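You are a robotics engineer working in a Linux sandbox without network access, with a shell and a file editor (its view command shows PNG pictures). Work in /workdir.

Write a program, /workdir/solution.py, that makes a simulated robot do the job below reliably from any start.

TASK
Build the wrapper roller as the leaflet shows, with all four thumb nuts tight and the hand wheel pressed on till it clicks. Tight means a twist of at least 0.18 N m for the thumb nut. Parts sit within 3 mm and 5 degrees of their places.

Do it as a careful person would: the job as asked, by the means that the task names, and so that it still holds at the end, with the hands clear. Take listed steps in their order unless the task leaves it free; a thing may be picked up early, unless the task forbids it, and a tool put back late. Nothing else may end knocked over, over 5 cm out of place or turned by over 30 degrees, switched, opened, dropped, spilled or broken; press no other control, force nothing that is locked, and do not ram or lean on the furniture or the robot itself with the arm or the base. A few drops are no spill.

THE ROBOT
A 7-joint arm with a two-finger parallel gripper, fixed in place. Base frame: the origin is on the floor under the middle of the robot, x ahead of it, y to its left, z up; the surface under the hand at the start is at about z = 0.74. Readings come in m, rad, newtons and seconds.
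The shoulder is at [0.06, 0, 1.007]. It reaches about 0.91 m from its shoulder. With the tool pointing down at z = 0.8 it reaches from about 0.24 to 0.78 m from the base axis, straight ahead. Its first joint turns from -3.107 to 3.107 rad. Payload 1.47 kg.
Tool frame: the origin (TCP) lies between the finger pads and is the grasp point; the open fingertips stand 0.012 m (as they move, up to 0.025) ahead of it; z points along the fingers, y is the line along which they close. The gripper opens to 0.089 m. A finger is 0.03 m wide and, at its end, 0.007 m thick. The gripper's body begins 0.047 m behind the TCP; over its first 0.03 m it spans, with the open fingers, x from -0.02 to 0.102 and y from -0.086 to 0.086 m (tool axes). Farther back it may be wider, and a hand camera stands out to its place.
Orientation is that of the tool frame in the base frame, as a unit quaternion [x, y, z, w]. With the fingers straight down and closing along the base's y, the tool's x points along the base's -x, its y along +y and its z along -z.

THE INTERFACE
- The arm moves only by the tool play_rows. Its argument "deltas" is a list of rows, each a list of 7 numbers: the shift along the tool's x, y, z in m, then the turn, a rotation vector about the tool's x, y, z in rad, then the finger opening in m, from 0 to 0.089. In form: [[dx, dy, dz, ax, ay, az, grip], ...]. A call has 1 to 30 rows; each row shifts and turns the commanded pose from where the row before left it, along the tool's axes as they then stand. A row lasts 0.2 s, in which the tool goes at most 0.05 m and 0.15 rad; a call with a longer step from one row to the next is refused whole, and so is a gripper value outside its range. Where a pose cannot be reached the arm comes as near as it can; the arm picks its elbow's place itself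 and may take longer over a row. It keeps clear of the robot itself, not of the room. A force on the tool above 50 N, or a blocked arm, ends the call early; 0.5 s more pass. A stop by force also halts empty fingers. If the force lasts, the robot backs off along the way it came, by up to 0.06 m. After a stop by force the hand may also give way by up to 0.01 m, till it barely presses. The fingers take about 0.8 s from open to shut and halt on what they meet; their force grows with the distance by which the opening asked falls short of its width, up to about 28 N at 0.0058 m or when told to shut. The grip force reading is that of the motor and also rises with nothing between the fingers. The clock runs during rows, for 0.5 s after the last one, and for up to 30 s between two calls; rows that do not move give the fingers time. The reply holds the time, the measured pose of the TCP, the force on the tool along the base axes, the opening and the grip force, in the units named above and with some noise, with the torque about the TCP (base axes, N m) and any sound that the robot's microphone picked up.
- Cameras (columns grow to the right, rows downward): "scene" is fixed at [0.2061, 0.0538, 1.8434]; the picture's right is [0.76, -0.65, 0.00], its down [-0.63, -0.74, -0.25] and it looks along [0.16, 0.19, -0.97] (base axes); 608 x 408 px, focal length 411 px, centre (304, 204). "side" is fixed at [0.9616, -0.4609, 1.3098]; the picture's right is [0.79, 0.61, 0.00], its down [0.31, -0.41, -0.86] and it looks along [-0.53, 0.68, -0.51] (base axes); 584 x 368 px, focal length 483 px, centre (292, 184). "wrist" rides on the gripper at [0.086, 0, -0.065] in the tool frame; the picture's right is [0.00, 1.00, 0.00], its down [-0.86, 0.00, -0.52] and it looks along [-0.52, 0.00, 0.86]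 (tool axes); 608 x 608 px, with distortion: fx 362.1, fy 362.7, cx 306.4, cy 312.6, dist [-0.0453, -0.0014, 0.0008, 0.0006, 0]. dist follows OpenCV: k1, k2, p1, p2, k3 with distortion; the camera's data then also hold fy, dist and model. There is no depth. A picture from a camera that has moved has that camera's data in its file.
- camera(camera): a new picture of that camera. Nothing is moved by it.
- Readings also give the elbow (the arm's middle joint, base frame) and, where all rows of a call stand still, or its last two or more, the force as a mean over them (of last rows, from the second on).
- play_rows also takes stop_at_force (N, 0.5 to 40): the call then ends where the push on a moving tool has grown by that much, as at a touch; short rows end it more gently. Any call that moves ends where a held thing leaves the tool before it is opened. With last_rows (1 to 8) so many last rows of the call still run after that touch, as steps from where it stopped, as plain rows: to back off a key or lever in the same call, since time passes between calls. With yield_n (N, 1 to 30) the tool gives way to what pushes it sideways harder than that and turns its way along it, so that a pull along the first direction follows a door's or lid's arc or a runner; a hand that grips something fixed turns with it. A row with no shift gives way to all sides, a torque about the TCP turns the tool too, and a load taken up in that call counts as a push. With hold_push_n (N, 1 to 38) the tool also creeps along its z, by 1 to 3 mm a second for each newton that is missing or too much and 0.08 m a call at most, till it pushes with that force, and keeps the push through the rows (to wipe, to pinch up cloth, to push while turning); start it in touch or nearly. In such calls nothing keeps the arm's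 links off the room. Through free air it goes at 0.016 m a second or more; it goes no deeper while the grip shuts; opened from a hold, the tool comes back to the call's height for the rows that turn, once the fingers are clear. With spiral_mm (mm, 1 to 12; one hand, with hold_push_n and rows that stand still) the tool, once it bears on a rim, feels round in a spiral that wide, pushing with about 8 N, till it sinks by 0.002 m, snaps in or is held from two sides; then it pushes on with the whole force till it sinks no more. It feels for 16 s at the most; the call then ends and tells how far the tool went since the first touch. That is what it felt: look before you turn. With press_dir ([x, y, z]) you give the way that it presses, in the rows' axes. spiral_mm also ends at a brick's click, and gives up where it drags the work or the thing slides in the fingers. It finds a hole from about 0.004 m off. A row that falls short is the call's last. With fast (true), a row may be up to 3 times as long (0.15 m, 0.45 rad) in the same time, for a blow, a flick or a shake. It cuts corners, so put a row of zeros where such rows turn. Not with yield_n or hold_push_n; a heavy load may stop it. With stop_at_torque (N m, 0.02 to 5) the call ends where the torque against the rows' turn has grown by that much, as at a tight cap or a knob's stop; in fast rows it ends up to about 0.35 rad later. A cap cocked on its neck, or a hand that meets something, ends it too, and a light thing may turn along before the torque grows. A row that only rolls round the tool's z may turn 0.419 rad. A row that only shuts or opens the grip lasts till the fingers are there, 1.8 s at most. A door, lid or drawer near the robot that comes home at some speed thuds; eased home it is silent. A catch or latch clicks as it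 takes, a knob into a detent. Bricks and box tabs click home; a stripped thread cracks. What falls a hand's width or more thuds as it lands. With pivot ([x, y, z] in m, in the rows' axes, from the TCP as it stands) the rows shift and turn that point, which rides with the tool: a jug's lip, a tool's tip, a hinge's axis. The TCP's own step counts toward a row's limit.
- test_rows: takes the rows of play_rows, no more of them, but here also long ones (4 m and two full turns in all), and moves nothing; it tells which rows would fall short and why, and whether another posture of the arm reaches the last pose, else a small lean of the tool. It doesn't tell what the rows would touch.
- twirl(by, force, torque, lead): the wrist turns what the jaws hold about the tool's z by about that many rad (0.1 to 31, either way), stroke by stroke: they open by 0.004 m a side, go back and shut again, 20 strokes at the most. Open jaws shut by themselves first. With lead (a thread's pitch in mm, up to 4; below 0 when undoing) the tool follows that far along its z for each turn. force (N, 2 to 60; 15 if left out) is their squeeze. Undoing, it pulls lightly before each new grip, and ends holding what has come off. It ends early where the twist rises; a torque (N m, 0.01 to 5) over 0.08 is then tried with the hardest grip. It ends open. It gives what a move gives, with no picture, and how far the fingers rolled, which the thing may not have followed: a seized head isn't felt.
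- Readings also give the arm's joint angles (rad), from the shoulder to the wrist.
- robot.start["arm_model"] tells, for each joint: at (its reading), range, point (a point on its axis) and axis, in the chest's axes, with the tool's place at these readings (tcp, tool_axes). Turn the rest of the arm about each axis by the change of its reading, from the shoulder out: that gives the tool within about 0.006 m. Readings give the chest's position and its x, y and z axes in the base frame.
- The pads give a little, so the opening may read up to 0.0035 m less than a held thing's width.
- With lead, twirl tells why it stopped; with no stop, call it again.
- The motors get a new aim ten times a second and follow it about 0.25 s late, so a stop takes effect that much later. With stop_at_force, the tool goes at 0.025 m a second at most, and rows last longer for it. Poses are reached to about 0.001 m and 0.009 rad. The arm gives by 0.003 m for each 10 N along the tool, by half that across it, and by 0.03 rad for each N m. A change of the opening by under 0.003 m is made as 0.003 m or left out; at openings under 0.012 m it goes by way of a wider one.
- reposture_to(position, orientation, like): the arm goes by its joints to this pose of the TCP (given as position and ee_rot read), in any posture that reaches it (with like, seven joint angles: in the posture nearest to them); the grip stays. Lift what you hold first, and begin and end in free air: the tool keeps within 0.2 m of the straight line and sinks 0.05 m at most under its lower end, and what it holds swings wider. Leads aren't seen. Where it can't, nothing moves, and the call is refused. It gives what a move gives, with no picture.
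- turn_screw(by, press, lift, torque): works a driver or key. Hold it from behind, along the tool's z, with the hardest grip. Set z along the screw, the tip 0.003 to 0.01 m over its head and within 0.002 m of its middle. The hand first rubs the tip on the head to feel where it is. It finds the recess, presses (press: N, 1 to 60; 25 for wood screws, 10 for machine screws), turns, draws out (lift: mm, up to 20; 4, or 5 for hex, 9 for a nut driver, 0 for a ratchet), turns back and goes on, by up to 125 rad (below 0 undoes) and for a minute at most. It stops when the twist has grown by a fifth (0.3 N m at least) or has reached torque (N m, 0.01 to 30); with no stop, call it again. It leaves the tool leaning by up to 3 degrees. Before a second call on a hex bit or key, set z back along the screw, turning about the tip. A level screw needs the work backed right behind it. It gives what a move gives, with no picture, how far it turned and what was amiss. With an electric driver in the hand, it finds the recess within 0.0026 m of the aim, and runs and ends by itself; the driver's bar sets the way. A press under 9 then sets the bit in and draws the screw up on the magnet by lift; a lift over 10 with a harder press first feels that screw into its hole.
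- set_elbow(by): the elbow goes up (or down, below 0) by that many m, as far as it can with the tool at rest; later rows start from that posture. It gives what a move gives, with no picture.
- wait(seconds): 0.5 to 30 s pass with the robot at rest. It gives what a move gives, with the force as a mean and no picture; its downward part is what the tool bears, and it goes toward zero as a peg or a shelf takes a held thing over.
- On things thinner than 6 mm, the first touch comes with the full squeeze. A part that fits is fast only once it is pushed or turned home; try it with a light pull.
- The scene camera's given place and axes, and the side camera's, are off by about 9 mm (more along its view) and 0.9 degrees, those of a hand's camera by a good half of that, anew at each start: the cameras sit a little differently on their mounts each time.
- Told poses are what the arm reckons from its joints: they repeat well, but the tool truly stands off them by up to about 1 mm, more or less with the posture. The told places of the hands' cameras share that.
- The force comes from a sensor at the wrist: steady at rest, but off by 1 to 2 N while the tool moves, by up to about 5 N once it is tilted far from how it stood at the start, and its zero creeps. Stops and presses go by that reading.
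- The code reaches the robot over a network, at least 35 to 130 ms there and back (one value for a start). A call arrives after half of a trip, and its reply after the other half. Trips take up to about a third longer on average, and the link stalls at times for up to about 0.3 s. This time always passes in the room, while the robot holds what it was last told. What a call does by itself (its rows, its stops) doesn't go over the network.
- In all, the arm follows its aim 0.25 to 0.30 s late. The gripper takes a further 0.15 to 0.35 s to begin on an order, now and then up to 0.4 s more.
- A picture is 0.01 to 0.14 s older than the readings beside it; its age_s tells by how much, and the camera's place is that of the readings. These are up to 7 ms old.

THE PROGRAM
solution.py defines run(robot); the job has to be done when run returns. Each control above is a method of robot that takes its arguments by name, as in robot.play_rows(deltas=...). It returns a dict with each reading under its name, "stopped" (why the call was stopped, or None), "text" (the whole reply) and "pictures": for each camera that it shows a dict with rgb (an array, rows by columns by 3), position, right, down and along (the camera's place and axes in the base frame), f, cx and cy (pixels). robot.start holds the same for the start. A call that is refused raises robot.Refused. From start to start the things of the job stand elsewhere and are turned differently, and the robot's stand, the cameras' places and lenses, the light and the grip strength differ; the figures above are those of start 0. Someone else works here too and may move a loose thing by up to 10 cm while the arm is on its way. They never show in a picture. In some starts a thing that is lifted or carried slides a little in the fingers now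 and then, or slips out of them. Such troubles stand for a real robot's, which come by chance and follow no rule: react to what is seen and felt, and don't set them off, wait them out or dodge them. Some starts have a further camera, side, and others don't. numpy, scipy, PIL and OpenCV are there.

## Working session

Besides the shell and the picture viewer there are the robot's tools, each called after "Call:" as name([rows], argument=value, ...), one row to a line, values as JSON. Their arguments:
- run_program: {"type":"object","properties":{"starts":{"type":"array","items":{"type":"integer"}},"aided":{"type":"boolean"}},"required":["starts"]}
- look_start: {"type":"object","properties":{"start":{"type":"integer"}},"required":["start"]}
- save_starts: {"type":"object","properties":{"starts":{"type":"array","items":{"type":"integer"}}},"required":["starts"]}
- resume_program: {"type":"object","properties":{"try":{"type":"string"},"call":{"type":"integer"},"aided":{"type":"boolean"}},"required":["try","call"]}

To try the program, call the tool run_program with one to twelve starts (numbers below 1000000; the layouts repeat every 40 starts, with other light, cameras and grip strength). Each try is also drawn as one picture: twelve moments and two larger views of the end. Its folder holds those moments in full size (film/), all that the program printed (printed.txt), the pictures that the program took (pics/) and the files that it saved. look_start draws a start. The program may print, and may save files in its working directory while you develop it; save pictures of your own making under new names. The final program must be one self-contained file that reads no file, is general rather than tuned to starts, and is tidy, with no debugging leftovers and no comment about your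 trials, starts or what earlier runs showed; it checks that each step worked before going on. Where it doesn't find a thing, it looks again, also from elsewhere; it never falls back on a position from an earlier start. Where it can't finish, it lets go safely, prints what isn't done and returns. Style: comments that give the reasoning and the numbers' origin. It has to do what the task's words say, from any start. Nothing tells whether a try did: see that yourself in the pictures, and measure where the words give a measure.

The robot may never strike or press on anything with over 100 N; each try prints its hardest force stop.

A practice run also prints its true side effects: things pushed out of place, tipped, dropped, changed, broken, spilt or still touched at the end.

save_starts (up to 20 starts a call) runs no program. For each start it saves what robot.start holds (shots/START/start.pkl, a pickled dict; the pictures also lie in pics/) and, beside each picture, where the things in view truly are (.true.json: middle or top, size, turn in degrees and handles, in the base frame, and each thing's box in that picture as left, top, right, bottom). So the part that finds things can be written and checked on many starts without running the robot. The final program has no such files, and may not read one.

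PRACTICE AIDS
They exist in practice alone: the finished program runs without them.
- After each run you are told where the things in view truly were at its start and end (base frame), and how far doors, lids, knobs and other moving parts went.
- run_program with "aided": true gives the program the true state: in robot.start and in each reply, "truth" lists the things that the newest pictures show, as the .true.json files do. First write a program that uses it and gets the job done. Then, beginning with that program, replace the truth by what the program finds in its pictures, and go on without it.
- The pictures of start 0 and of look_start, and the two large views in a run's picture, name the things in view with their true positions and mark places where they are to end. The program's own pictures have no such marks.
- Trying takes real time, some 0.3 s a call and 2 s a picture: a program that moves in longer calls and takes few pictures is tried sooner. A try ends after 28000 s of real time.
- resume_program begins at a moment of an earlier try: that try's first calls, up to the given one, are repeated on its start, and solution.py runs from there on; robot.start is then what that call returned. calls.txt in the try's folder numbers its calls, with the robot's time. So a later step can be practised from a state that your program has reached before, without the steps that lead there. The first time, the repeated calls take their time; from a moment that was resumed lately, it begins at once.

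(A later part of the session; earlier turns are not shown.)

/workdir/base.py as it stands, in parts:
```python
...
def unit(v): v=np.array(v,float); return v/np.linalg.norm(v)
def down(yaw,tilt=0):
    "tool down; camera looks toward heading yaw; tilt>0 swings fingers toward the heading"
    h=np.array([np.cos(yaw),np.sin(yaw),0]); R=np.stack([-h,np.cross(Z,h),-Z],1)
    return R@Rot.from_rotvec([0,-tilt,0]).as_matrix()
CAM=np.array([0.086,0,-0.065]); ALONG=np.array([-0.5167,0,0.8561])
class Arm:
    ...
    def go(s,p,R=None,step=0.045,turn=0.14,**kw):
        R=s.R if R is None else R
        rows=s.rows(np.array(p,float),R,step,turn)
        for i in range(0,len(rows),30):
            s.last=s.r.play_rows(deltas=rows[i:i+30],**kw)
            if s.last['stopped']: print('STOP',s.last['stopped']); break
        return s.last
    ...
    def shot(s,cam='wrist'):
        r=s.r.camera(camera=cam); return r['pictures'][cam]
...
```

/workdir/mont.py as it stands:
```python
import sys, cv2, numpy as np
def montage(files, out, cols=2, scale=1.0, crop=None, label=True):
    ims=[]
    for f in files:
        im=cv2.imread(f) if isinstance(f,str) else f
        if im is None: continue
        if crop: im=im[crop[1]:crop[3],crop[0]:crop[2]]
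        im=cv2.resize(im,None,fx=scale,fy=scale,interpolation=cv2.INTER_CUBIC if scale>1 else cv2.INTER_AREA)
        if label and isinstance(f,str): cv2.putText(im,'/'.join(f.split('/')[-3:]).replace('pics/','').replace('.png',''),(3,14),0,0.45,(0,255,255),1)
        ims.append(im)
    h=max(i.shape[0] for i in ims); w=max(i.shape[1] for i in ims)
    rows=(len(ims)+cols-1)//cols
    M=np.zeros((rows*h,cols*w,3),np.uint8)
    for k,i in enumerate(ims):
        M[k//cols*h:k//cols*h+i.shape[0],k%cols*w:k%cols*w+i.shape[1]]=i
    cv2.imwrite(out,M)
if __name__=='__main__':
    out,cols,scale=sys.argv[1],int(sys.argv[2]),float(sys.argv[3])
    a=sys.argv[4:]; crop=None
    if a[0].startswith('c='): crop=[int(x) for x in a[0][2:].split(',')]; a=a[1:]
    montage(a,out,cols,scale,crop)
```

View /workdir/v/a.png

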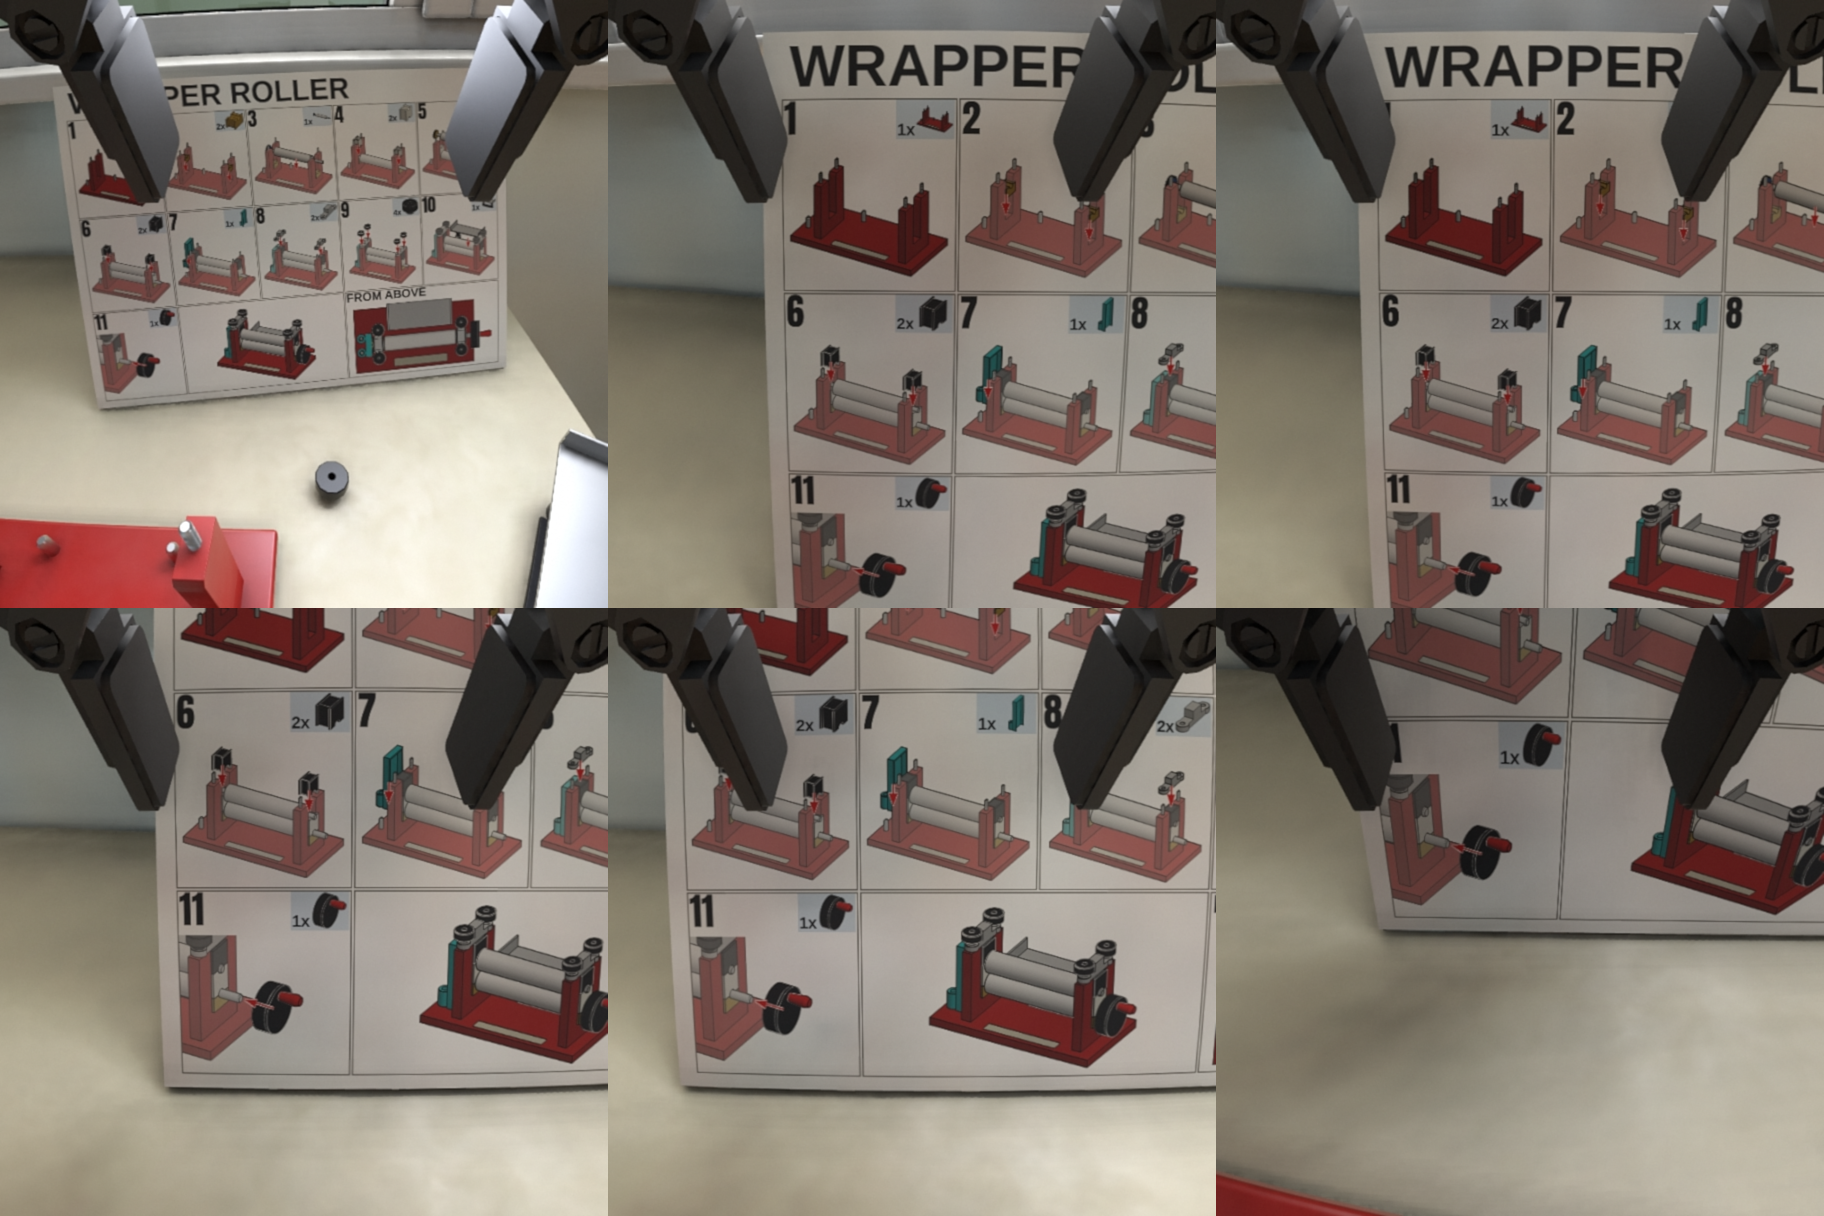

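```bash
cd /workdir; cat >> base.py <<'E'
    def fk(s,q):
        m=s.r.start['arm_model']; R=np.eye(3); t=np.zeros(3); ax=[]; pt=[]
        for a,p,d in zip(np.array(m['axis']),np.array(m['point']),q-np.array(m['at'])):
            ax.append(R@a); pt.append(R@p+t)
            Q=Rot.from_rotvec(unit(a)*d).as_matrix(); t=t+R@(p-Q@p); R=R@Q
        p=R@m['tcp']+t; ax=np.array(ax)
        J=np.vstack([np.cross(ax,p-np.array(pt)).T,ax.T])
        return p+s.r.start['chest position'],R@np.array(m['tool_axes']).T,J
    def ik(s,p,R):
        lim=np.array(s.r.start['arm_model']['range'])
        az=np.arctan2(p[1],p[0]-.06); head=np.arctan2(-R[1,0],-R[0,0])
        q=np.array([az,0.2,0,1.4,0,1.2,(az-head)%(2*np.pi)-np.pi])
        for it in range(60):
            pp,RR,J=s.fk(q); e=np.r_[p-pp,Rot.from_matrix(R@RR.T).as_rotvec()]
            J=np.vstack([J,[0,0,1,0,0,0,0]]); e=np.r_[e,-q[2]]
            dq=np.linalg.solve(J.T@J+1e-4*np.eye(7),J.T@e); q=q+dq*min(1,0.3/max(1e-9,abs(dq).max()))
            q[:6]=np.clip(q[:6],lim[:6,0]+.03,lim[:6,1]-.03)
            if abs(e).max()<1e-4: break
        q[6]=(q[6]+np.pi)%(2*np.pi)-np.pi
        return q if abs(e).max()<1e-3 and abs(q[6])<3.0 else None
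    def jump(s,p,R):
        q=s.ik(np.array(p),R)
        if q is None: return False
        try:
            s.last=s.r.reposture_to(position=[float(x) for x in p],orientation=Rot.from_matrix(R).as_quat().tolist(),like=q.tolist())
        except s.r.Refused as e:
            print('refused',e); return False
        return True
E
cat base.py > solution.py; cat >> solution.py <<'E'
def run(robot):
    a=Arm(robot)
    def view(name,t,dist,R,zmin=0.90):
        p=np.array(t)-R@(CAM+ALONG*dist)
        if a.ik(p,R) is None: print(name,'unreachable'); return
        if p[2]<zmin: print(name,'low'); return
        q=a.ik(p,R)
        if abs(q-a.last['joint angles']).max()<0.7: a.go(p,R)
        else:
            if a.p[2]<0.95: a.go([*a.p[:2],0.96])
            if not a.jump([p[0],p[1],max(p[2],0.96)],R): return
            a.go(p,R)
        a.shot(); print(name,a.last['time'],np.round((a.p-p)*1e3,1),np.round(q,2),a.last['joint angles'])
    BL=np.array([.595,.375,.74]); BR=np.array([.95,.11,.74]); TL=np.array([.678,.493,1.01])
    u=BR-BL; v=TL-BL; yaw=np.arctan2(u[0],-u[1])
    R=down(yaw+.1,np.radians(30))
    for vv in (.8,.45):
        for uu in (.45,.65,.85):
            view('leaf',BL+u*uu+v*vv,.17,R,0.86)
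    view('leaf',BL+u*.8+v*.2,.17,down(yaw+.1,np.radians(15)),0.83)
    a.go([.6,.2,1.0])
    F=np.array([.515,.214,.79])
    for h in range(8):
        view('frame',F,.27,down(np.radians(45*h+45)+.15))
    for h in range(4):
        view('frame top',F,.27,down(np.radians(90*h+45)+.15,-.45))
    for name,t,y in [('brass',[.09,.395,.749],128),('white',[.153,.535,.755],20),('black',[.267,.259,.754],-114),('yoke',[.201,.438,.75],-113),('guard',[.409,.072,.79],-151),('table',[.761,.016,.777],-168),('nut',[.586,.034,.749],35),('wheel',[.62,-.09,.77],0)]:
        for h in range(4):
            view(name,t,.13 if t[2]<.76 else .17,down(np.radians(90*h+y+20),.1),0.785 if t[2]<.76 else .85)
        view(name+' top',t,.13 if t[2]<.76 else .16,down(np.radians(180),-.5),0.785)
    for t in ([.37,.434,.76],[.42,.35,.76],[.32,.52,.76]):
        for h in (-59,121,211):
            view('roller',t,.2,down(np.radians(h)),0.82)
E
```

```text
(no output)
```

Call:
run_program(starts=[0])

```text
start 0: the program ran to its end; ended at 296 s after 196 calls; force stops 0; side effects: none; picture: runs/003_start0/film.png
truly, at the start (base frame, m): red roller frame middle [0.515, 0.214, 0.809], turned -45.0 degrees; brass bearing middle [0.09, 0.395, 0.749], turned 128.0 degrees; brass bearing middle [0.333, 0.293, 0.749], turned -104.0 degrees; white bearing middle [0.393, 0.192, 0.755], turned -147.0 degrees; white bearing middle [0.153, 0.535, 0.755], turned 20.0 degrees; black bearing middle [0.267, 0.259, 0.754], turned -114.0 degrees; black bearing middle [0.33, 0.209, 0.754], turned -1.0 degrees; drive roller middle [0.349, 0.414, 0.761], turned -59.0 degrees; upper roller middle [0.394, 0.454, 0.761], turned -59.0 degrees; steel yoke middle [0.201, 0.438, 0.75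], turned -113.0 degrees; steel yoke middle [0.482, 0.104, 0.75], turned 50.0 degrees; feed table middle [0.761, 0.016, 0.777], turned -168.0 degrees; teal gear guard middle [0.409, 0.072, 0.79], turned -151.0 degrees; thumb nut middle [0.586, 0.034, 0.749], turned 35.0 degrees; thumb nut middle [0.374, 0.139, 0.749], turned -157.0 degrees; thumb nut middle [0.7, 0.169, 0.749], turned 179.0 degrees
truly, at the end (base frame, m): red roller frame middle [0.515, 0.214, 0.809], turned -45.0 degrees; brass bearing middle [0.09, 0.395, 0.749], turned 128.0 degrees; brass bearing middle [0.333, 0.293, 0.749], turned -104.0 degrees; white bearing middle [0.393, 0.192, 0.755], turned -147.0 degrees; white bearing middle [0.153, 0.535, 0.755], turned 20.0 degrees; black bearing middle [0.267, 0.259, 0.754], turned -114.0 degrees; black bearing middle [0.33, 0.209, 0.754], turned -1.0 degrees; drive roller middle [0.349, 0.414, 0.761], turned -59.0 degrees; upper roller middle [0.394, 0.454, 0.761], turned -59.0 degrees; steel yoke middle [0.201, 0.438, 0.75], turned -113.0 degrees; steel yoke middle [0.482, 0.104, 0.75], turned 50.0 degrees; feed table middle [0.761, 0.016, 0.777], turned -168.0 degrees; teal gear guard middle [0.409, 0.072, 0.79], turned -151.0 degrees; thumb nut middle [0.586, 0.034, 0.749], turned 35.0 degrees; thumb nut middle [0.374, 0.139, 0.749], turned -157.0 degrees; thumb nut middle [0.7, 0.169, 0.749], turned 179.0 degrees
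  0.7   2.37] [0.11, -0.309, 0.047, 2.677, 0.127, 0.705, 2.347]
guard 185.2 [-0.5  0.1 -0.9] [ 0.14 -0.17 -0.    2.51  0.1   0.87  0.79] [0.131, -0.164, 0.01, 2.512, 0.105, 0.866, 0.787]
guard top 189.3 [-0.1 -0.2 -0.1] [ 0.14 -0.55  0.    3.11 -0.64  0.11  0.76] [0.086, -0.562, 0.15, 3.129, -0.314, 0.086, 0.538]
table unreachable
table 196.0 [ 0.1 -0.6  0.9] [ 0.06  0.89 -0.    1.05 -0.1   1.16 -2.03] [0.047, 0.887, 0.026, 1.054, -0.119, 1.154, -2.019]
table 204.9 [-0.   0.3 -0.7] [-0.    0.83  0.    1.16  0.06  1.06  2.56] [0.014, 0.833, -0.019, 1.161, 0.075, 1.066, 2.55]
table unreachable
table top 213.0 [-0.4 -0.  -0.3] [ 0.02  0.55  0.    1.89 -0.05  0.21  0.07] [0.021, 0.55, 0.002, 1.885, -0.059, 0.211, 0.077]
nut 219.2 [-0.7 -0.8  0.4] [0.06 0.42 0.   2.03 0.13 0.63 2.14] [0.065, 0.417, -0.002, 2.037, 0.131, 0.628, 2.138]
nut 224.8 [-0.   0.4  1.3] [ 0.06  0.44 -0.    1.97  0.09  0.82  0.61] [0.045, 0.436, 0.017, 1.965, 0.075, 0.819, 0.62]
nut 230.5 [-0.6  0.5 -0.1] [ 0.07  0.44  0.    1.97 -0.11  0.8  -0.81] [0.035, 0.435, 0.037, 1.974, -0.126, 0.799, -0.799]
nut 236.1 [1.4 0.3 0.5] [ 0.06  0.42 -0.    2.04 -0.11  0.61 -2.38] [0.052, 0.421, 0.014, 2.033, -0.124, 0.613, -2.36]
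nut top low
wheel low
wheel low
wheel low
wheel low
wheel top 242.2 [ 0.5  0.2 -0.5] [-0.09  0.24 -0.    2.36  0.8   0.06 -0.88] [-0.281, 0.243, 0.183, 2.386, 0.644, 0.019, -0.752]
roller 248.4 [-0.5  0.6  0.9] [ 0.98  0.34  0.    1.9  -0.    0.9  -1.13] [0.927, 0.342, 0.061, 1.897, -0.026, 0.901, -1.114]
roller 255.5 [-0.2 -0.4 -0.1] [ 0.92  0.3  -0.    1.96 -0.    0.88  1.95] [0.902, 0.3, 0.019, 1.962, -0.007, 0.88, 1.951]
roller 260.6 [ 0.2  0.5 -1.1] [ 0.94  0.37  0.    1.86 -0.    0.91  0.4 ] [0.894, 0.375, 0.049, 1.854, -0.021, 0.915, 0.414]
roller 266.0 [1.  0.3 0.3] [ 0.8   0.24  0.    2.05 -0.    0.86 -1.31] [0.723, 0.243, 0.087, 2.044, -0.035, 0.855, -1.283]
roller 273.0 [ 0.8 -0.2  0.3] [ 0.74  0.22  0.    2.08 -0.    0.85  1.77] [0.761, 0.218, -0.026, 2.075, 0.009, 0.848, 1.758]
roller 278.2 [ 0.1  0.2 -0.1] [ 0.76  0.28  0.    1.99 -0.    0.87  0.22] [0.74, 0.279, 0.024, 1.991, -0.009, 0.871, 0.23]
roller 283.8 [ 0.   0.  -0.2] [ 1.13  0.5   0.    1.66 -0.    0.98 -0.98] [1.117, 0.503, 0.016, 1.656, -0.002, 0.983, -0.979]
roller 290.7 [-0.3 -0.7  0.1] [ 1.08  0.44  0.    1.75 -0.    0.95  2.11] [1.087, 0.442, -0.007, 1.749, 0.003, 0.955, 2.107]
roller 295.9 [0.2 0.1 0.8] [ 1.09  0.52  0.    1.63 -0.    0.99  0.55] [1.065, 0.52, 0.033, 1.627, -0.021, 0.997, 0.565]
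```

```bash
cd /workdir; python3 - <<'E'
import glob,cv2
from mont import *
L=[l.strip() for l in open('runs/003_start0/printed.txt')]
fs=sorted(glob.glob('runs/003_start0/pics/*_wrist.png'))[1:]
ok=[l for l in L if '[' in l and 'refused' not in l]
print(len(fs),len(ok))
print([l for l in L if l not in ok])
print([(f[-13:-10],l.split()[0]) for f,l in zip(fs,ok)])
n=sum(l.startswith('leaf') for l in ok)
montage([cv2.imread(f)[::-1,::-1].copy() for f in fs[:n]][-6:],'v/a.png',3,1)
montage([f for f,l in zip(fs,ok) if l.startswith('frame')][:6],'v/b.png',3,1)
E
```

```text
53 53
['leaf unreachable', 'leaf unreachable', 'leaf unreachable', 'leaf unreachable', 'leaf unreachable', 'leaf unreachable', 'brass top low', 'yoke top low', 'table unreachable', 'table unreachable', 'nut top low', 'wheel low', 'wheel low', 'wheel low', 'wheel low']
[('004', 'leaf'), ('007', 'frame'), ('011', 'frame'), ('014', 'frame'), ('018', 'frame'), ('021', 'frame'), ('025', 'frame'), ('028', 'frame'), ('032', 'frame'), ('036', 'frame'), ('039', 'frame'), ('043', 'frame'), ('046', 'frame'), ('050', 'brass'), ('055', 'brass'), ('060', 'brass'), ('065', 'brass'), ('067', 'white'), ('072', 'white'), ('077', 'white'), ('082', 'white'), ('087', 'white'), ('092', 'black'), ('097', 'black'), ('102', 'black'), ('107', 'black'), ('111', 'black'), ('116', 'yoke'), ('120', 'yoke'), ('125', 'yoke'), ('130', 'yoke'), ('135', 'guard'), ('139', 'guard'), ('144', 'guard'), ('148', 'guard'), ('153', 'guard'), ('157', 'table'), ('162', 'table'), ('166', 'table'), ('171', 'nut'), ('175', 'nut'), ('180', 'nut'), ('184', 'nut'), ('189', 'wheel'), ('193', 'roller'), ('198', 'roller'), ('202', 'roller'), ('206', 'roller'), ('211', 'roller'), ('215', 'roller'), ('219', 'roller'), ('224', 'roller'), ('228', 'roller')]
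```

View /workdir/v/a.png

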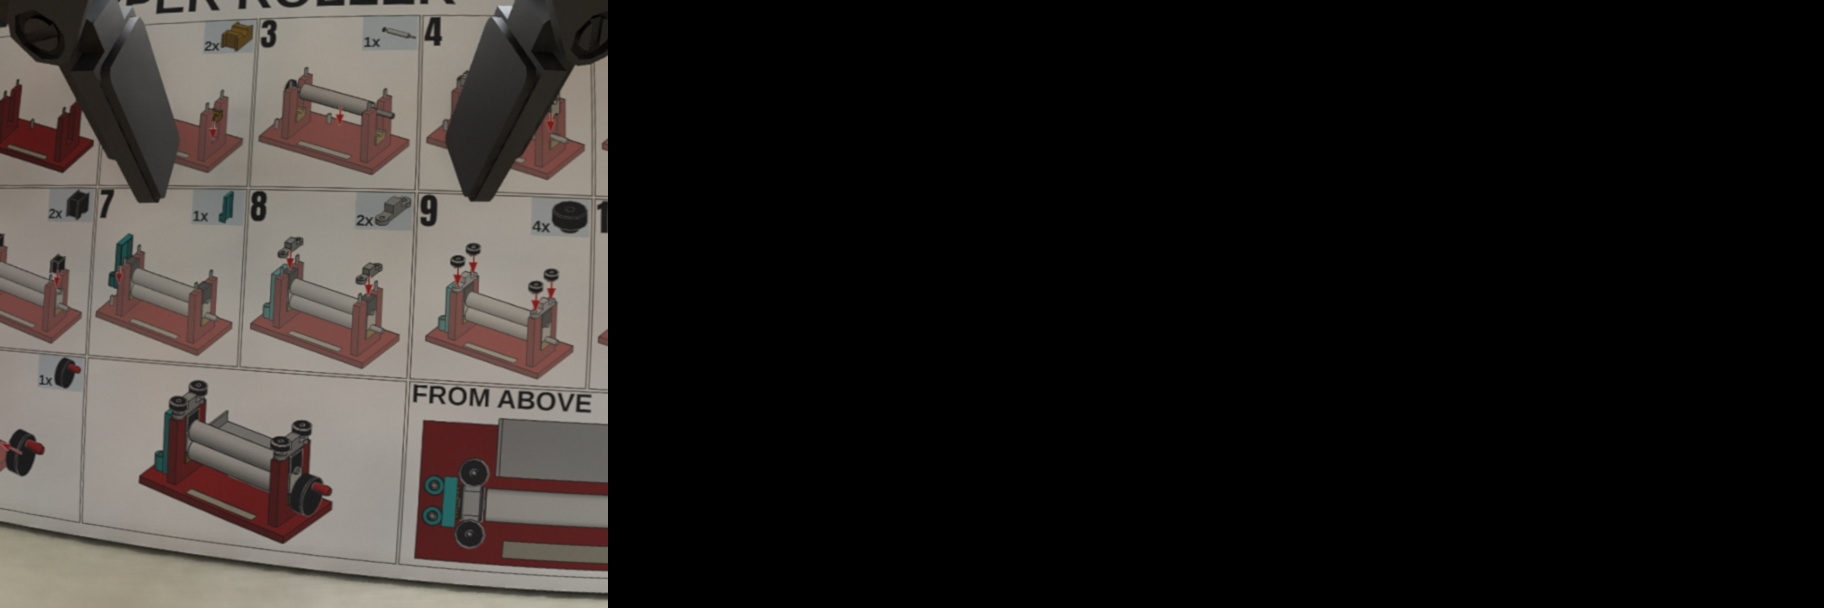

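View /workdir/v/b.png

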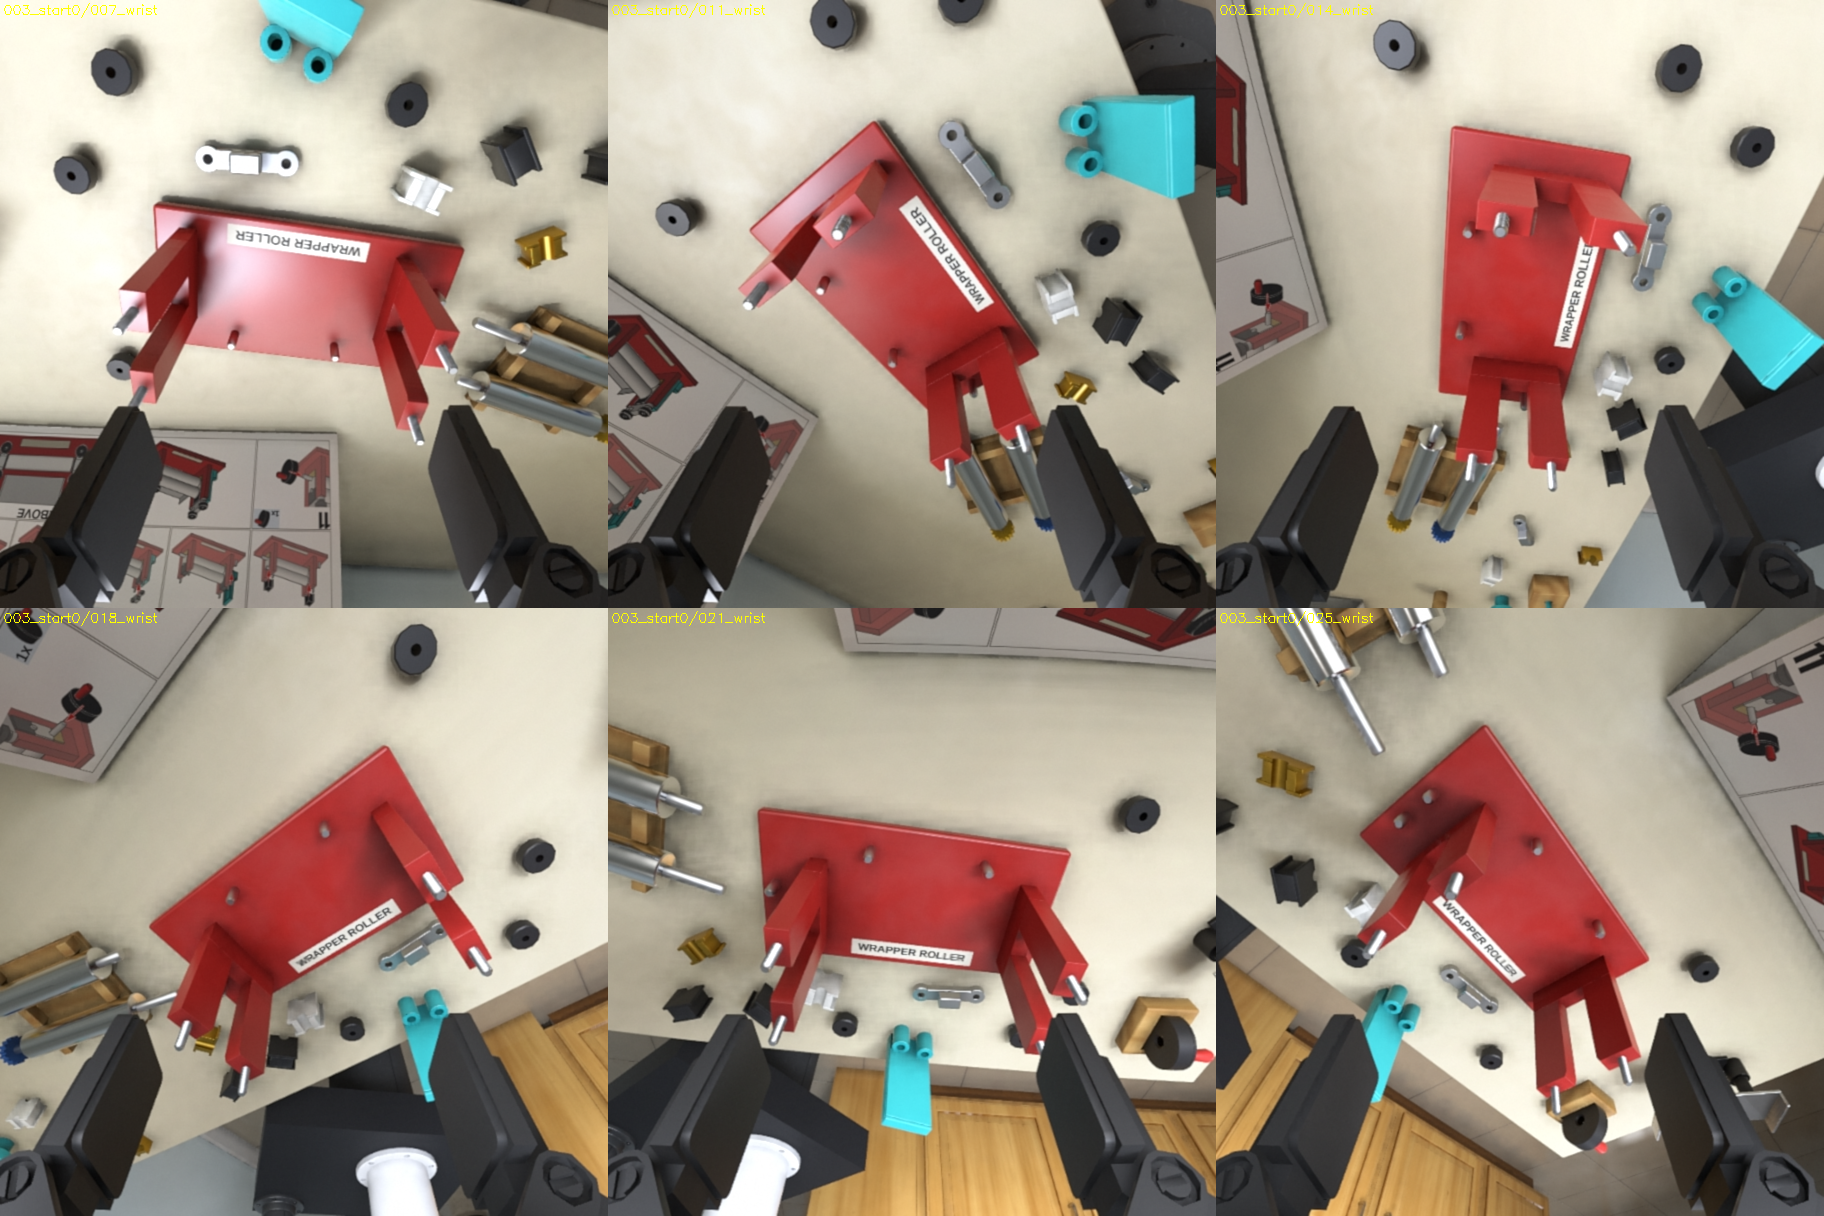

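```bash
cd /workdir; P=runs/003_start0/pics; python3 mont.py v/a.png 5 2 c=216,216,400,400 $P/{050,055,060,065,065,067,072,077,082,087,092,097,102,107,111,171,175,180,184}_wrist.png;  python3 mont.py v/b.png 5 1.2 c=156,156,456,506 $P/{116,120,125,130,189,135,139,144,148,153,157,162,166}_wrist.png
```

```text
(no output)
```

View /workdir/v/a.png

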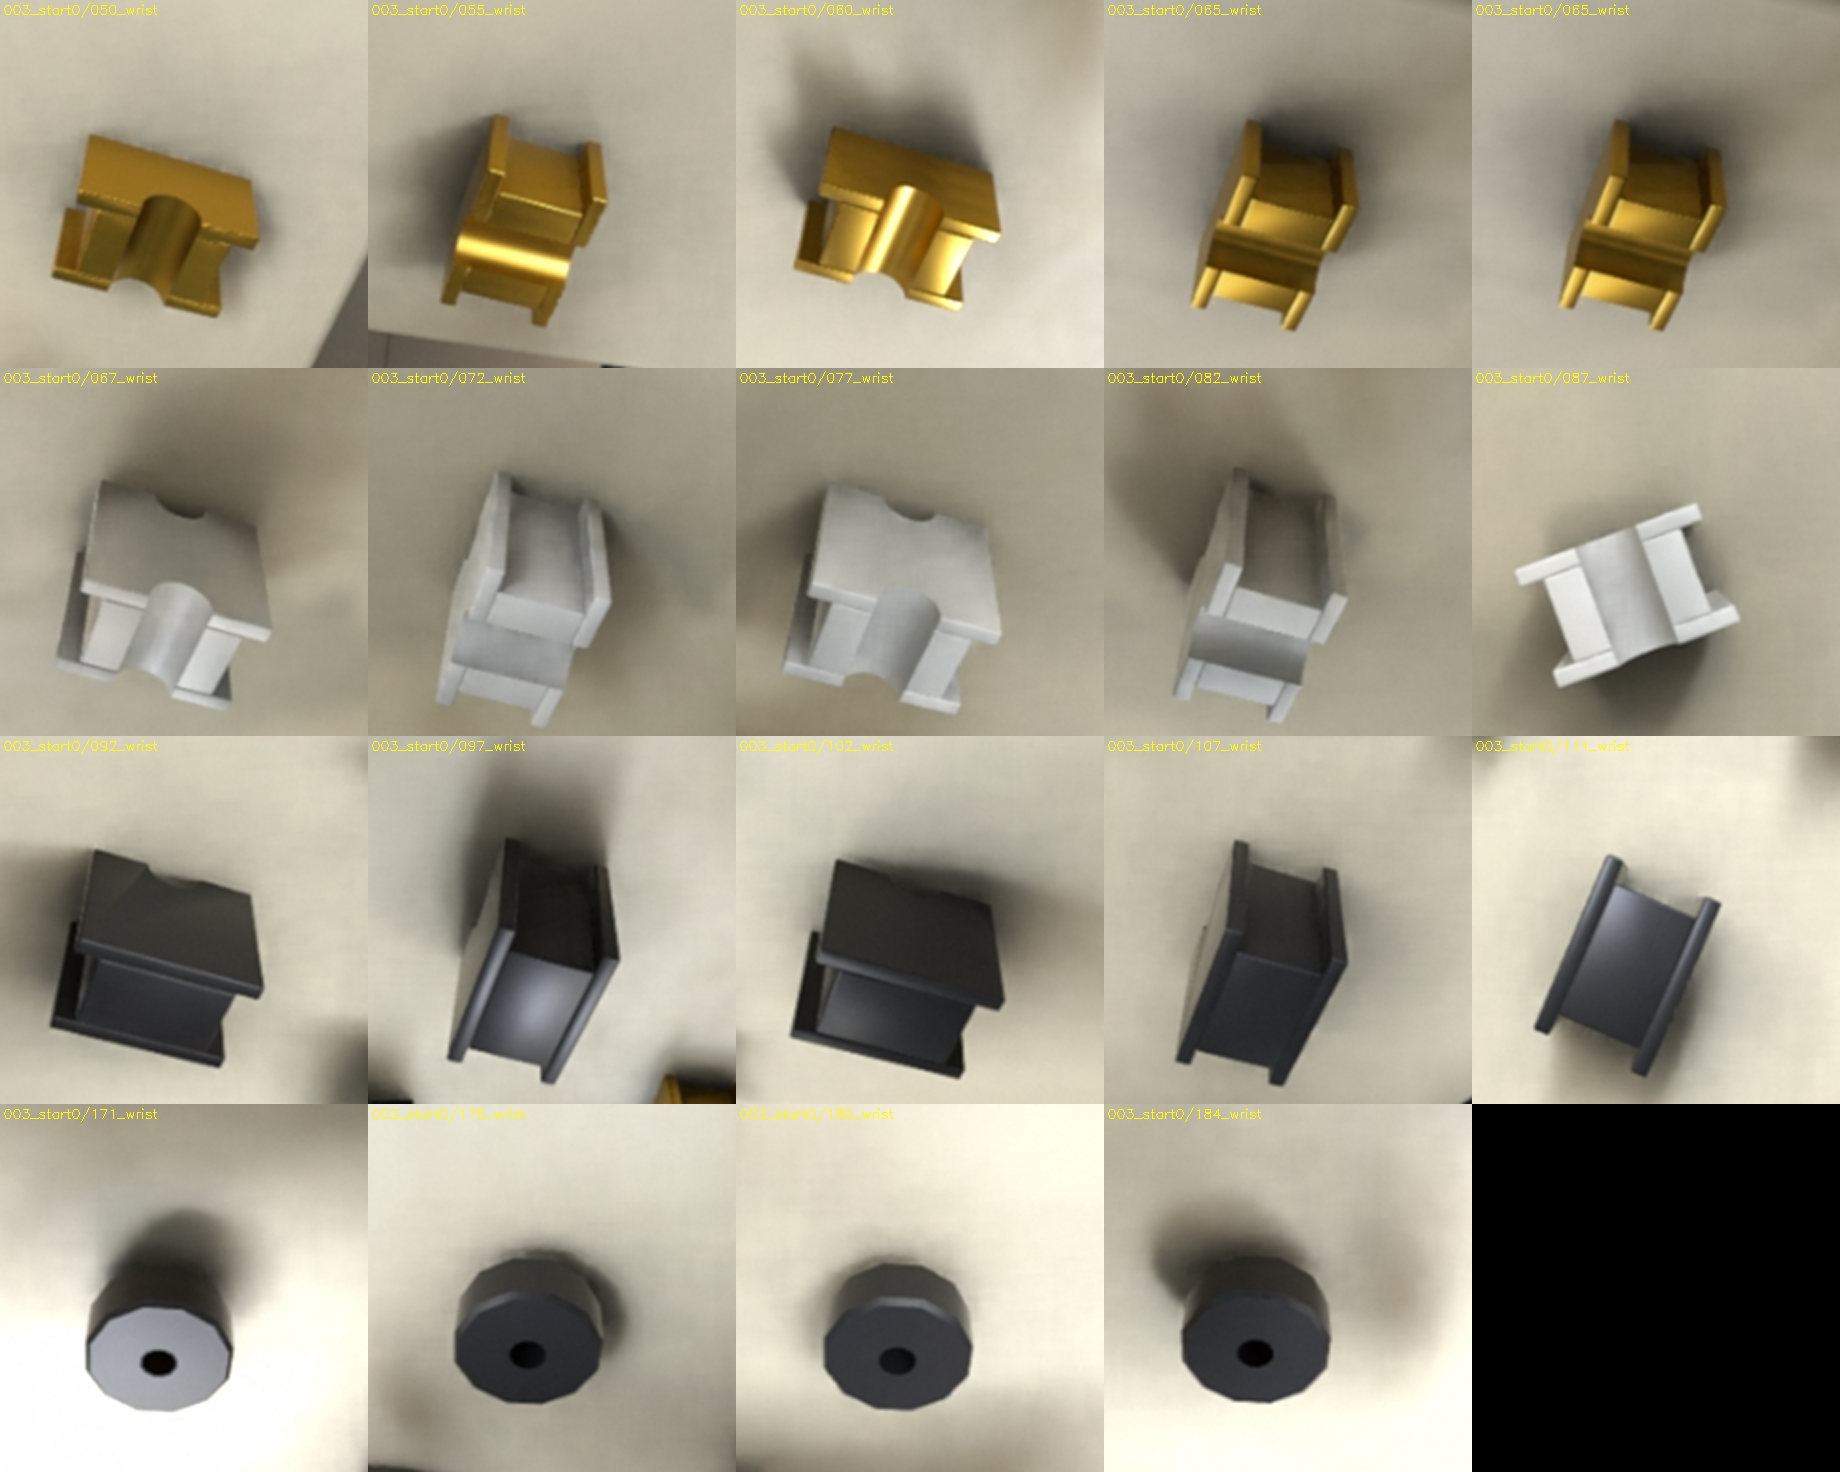

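View /workdir/v/b.png

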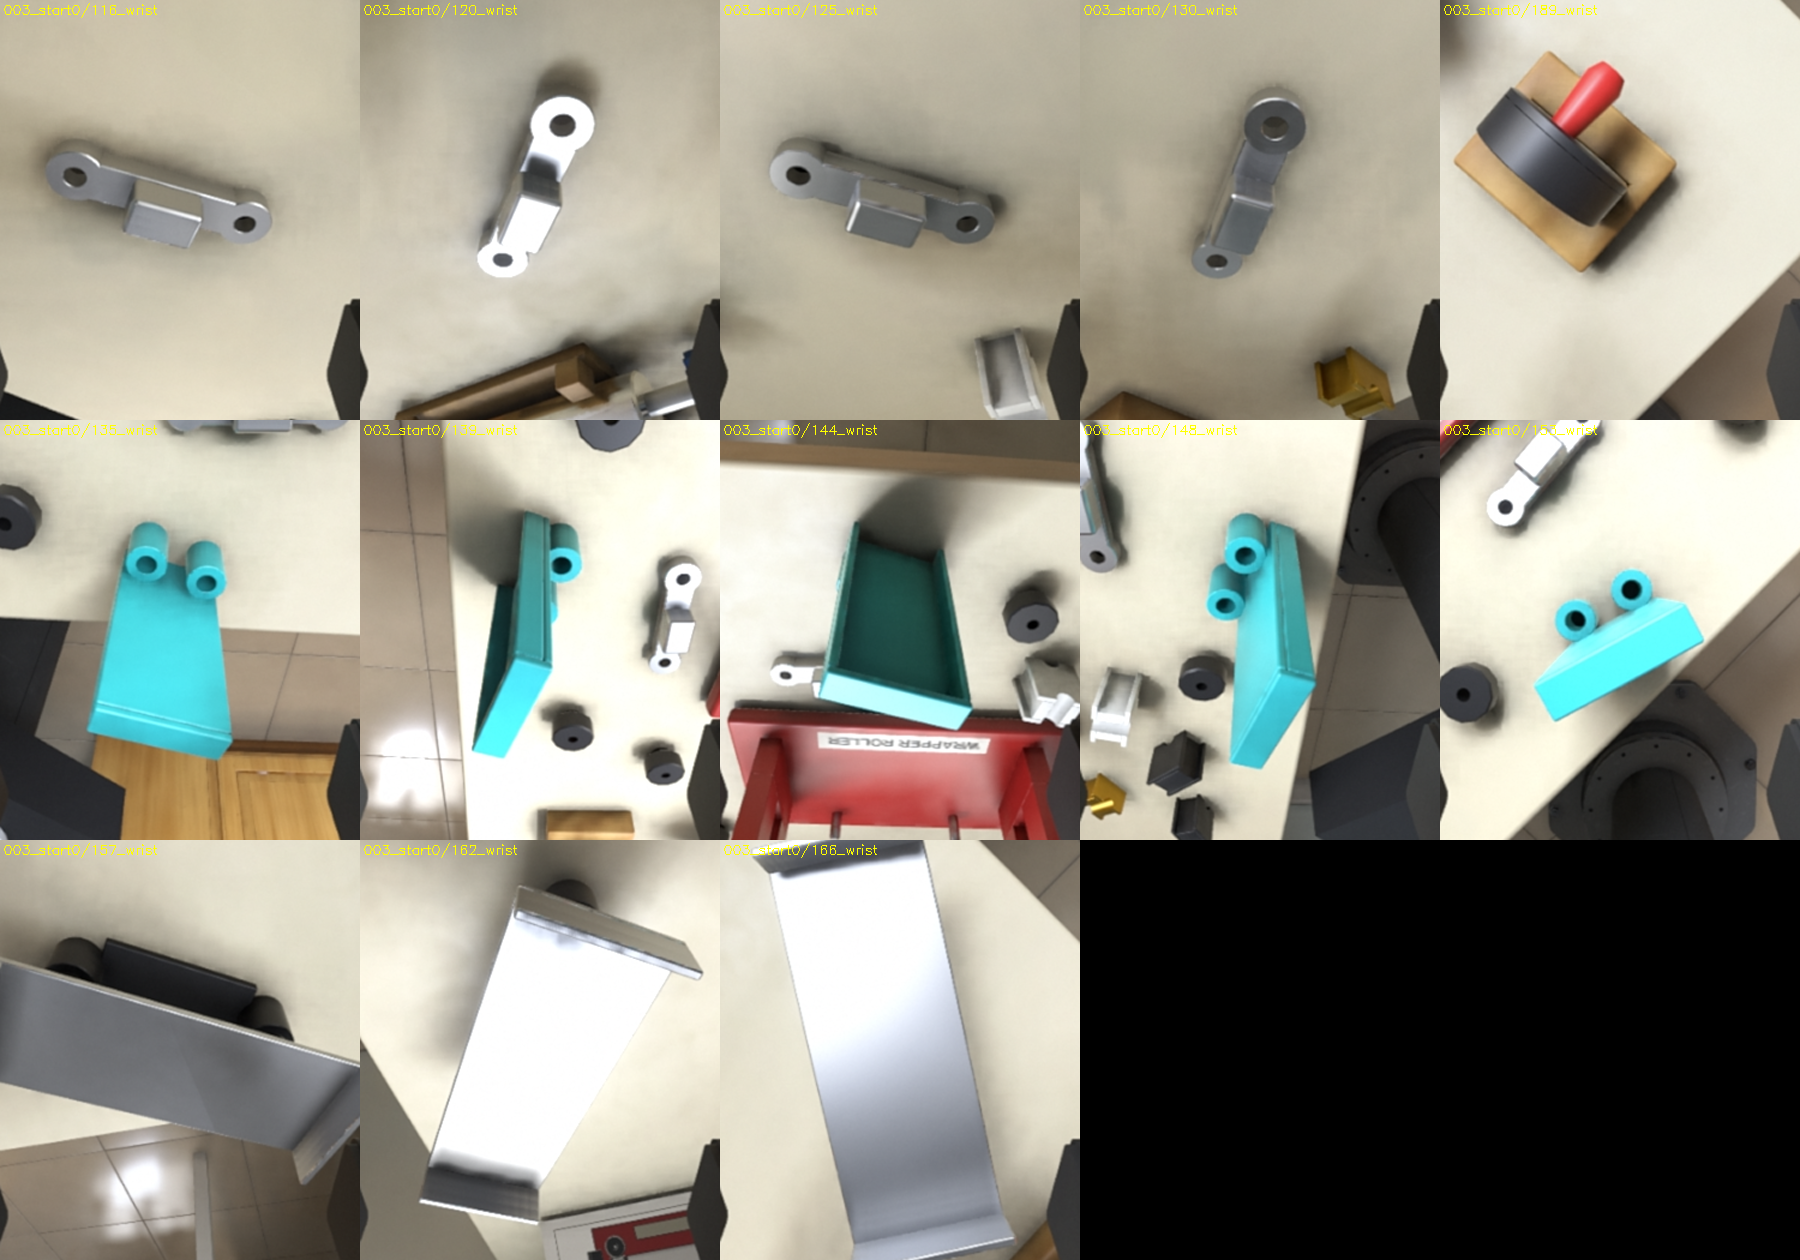

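```bash
cd /workdir; P=runs/003_start0/pics; python3 mont.py v/a.png 3 1 $P/{193,202,211,219,228,046}_wrist.png; python3 mont.py v/b.png 3 3 c=250,230,460,368 shots/{0,1,2,3,4,5,6,7,8}/pics/000_side.png;python3 mont.py v/b.png 3 1 shots/{1,2,3,4,5,6,7,8,9}/pics/000_side.png
```

```text
(no output)
```

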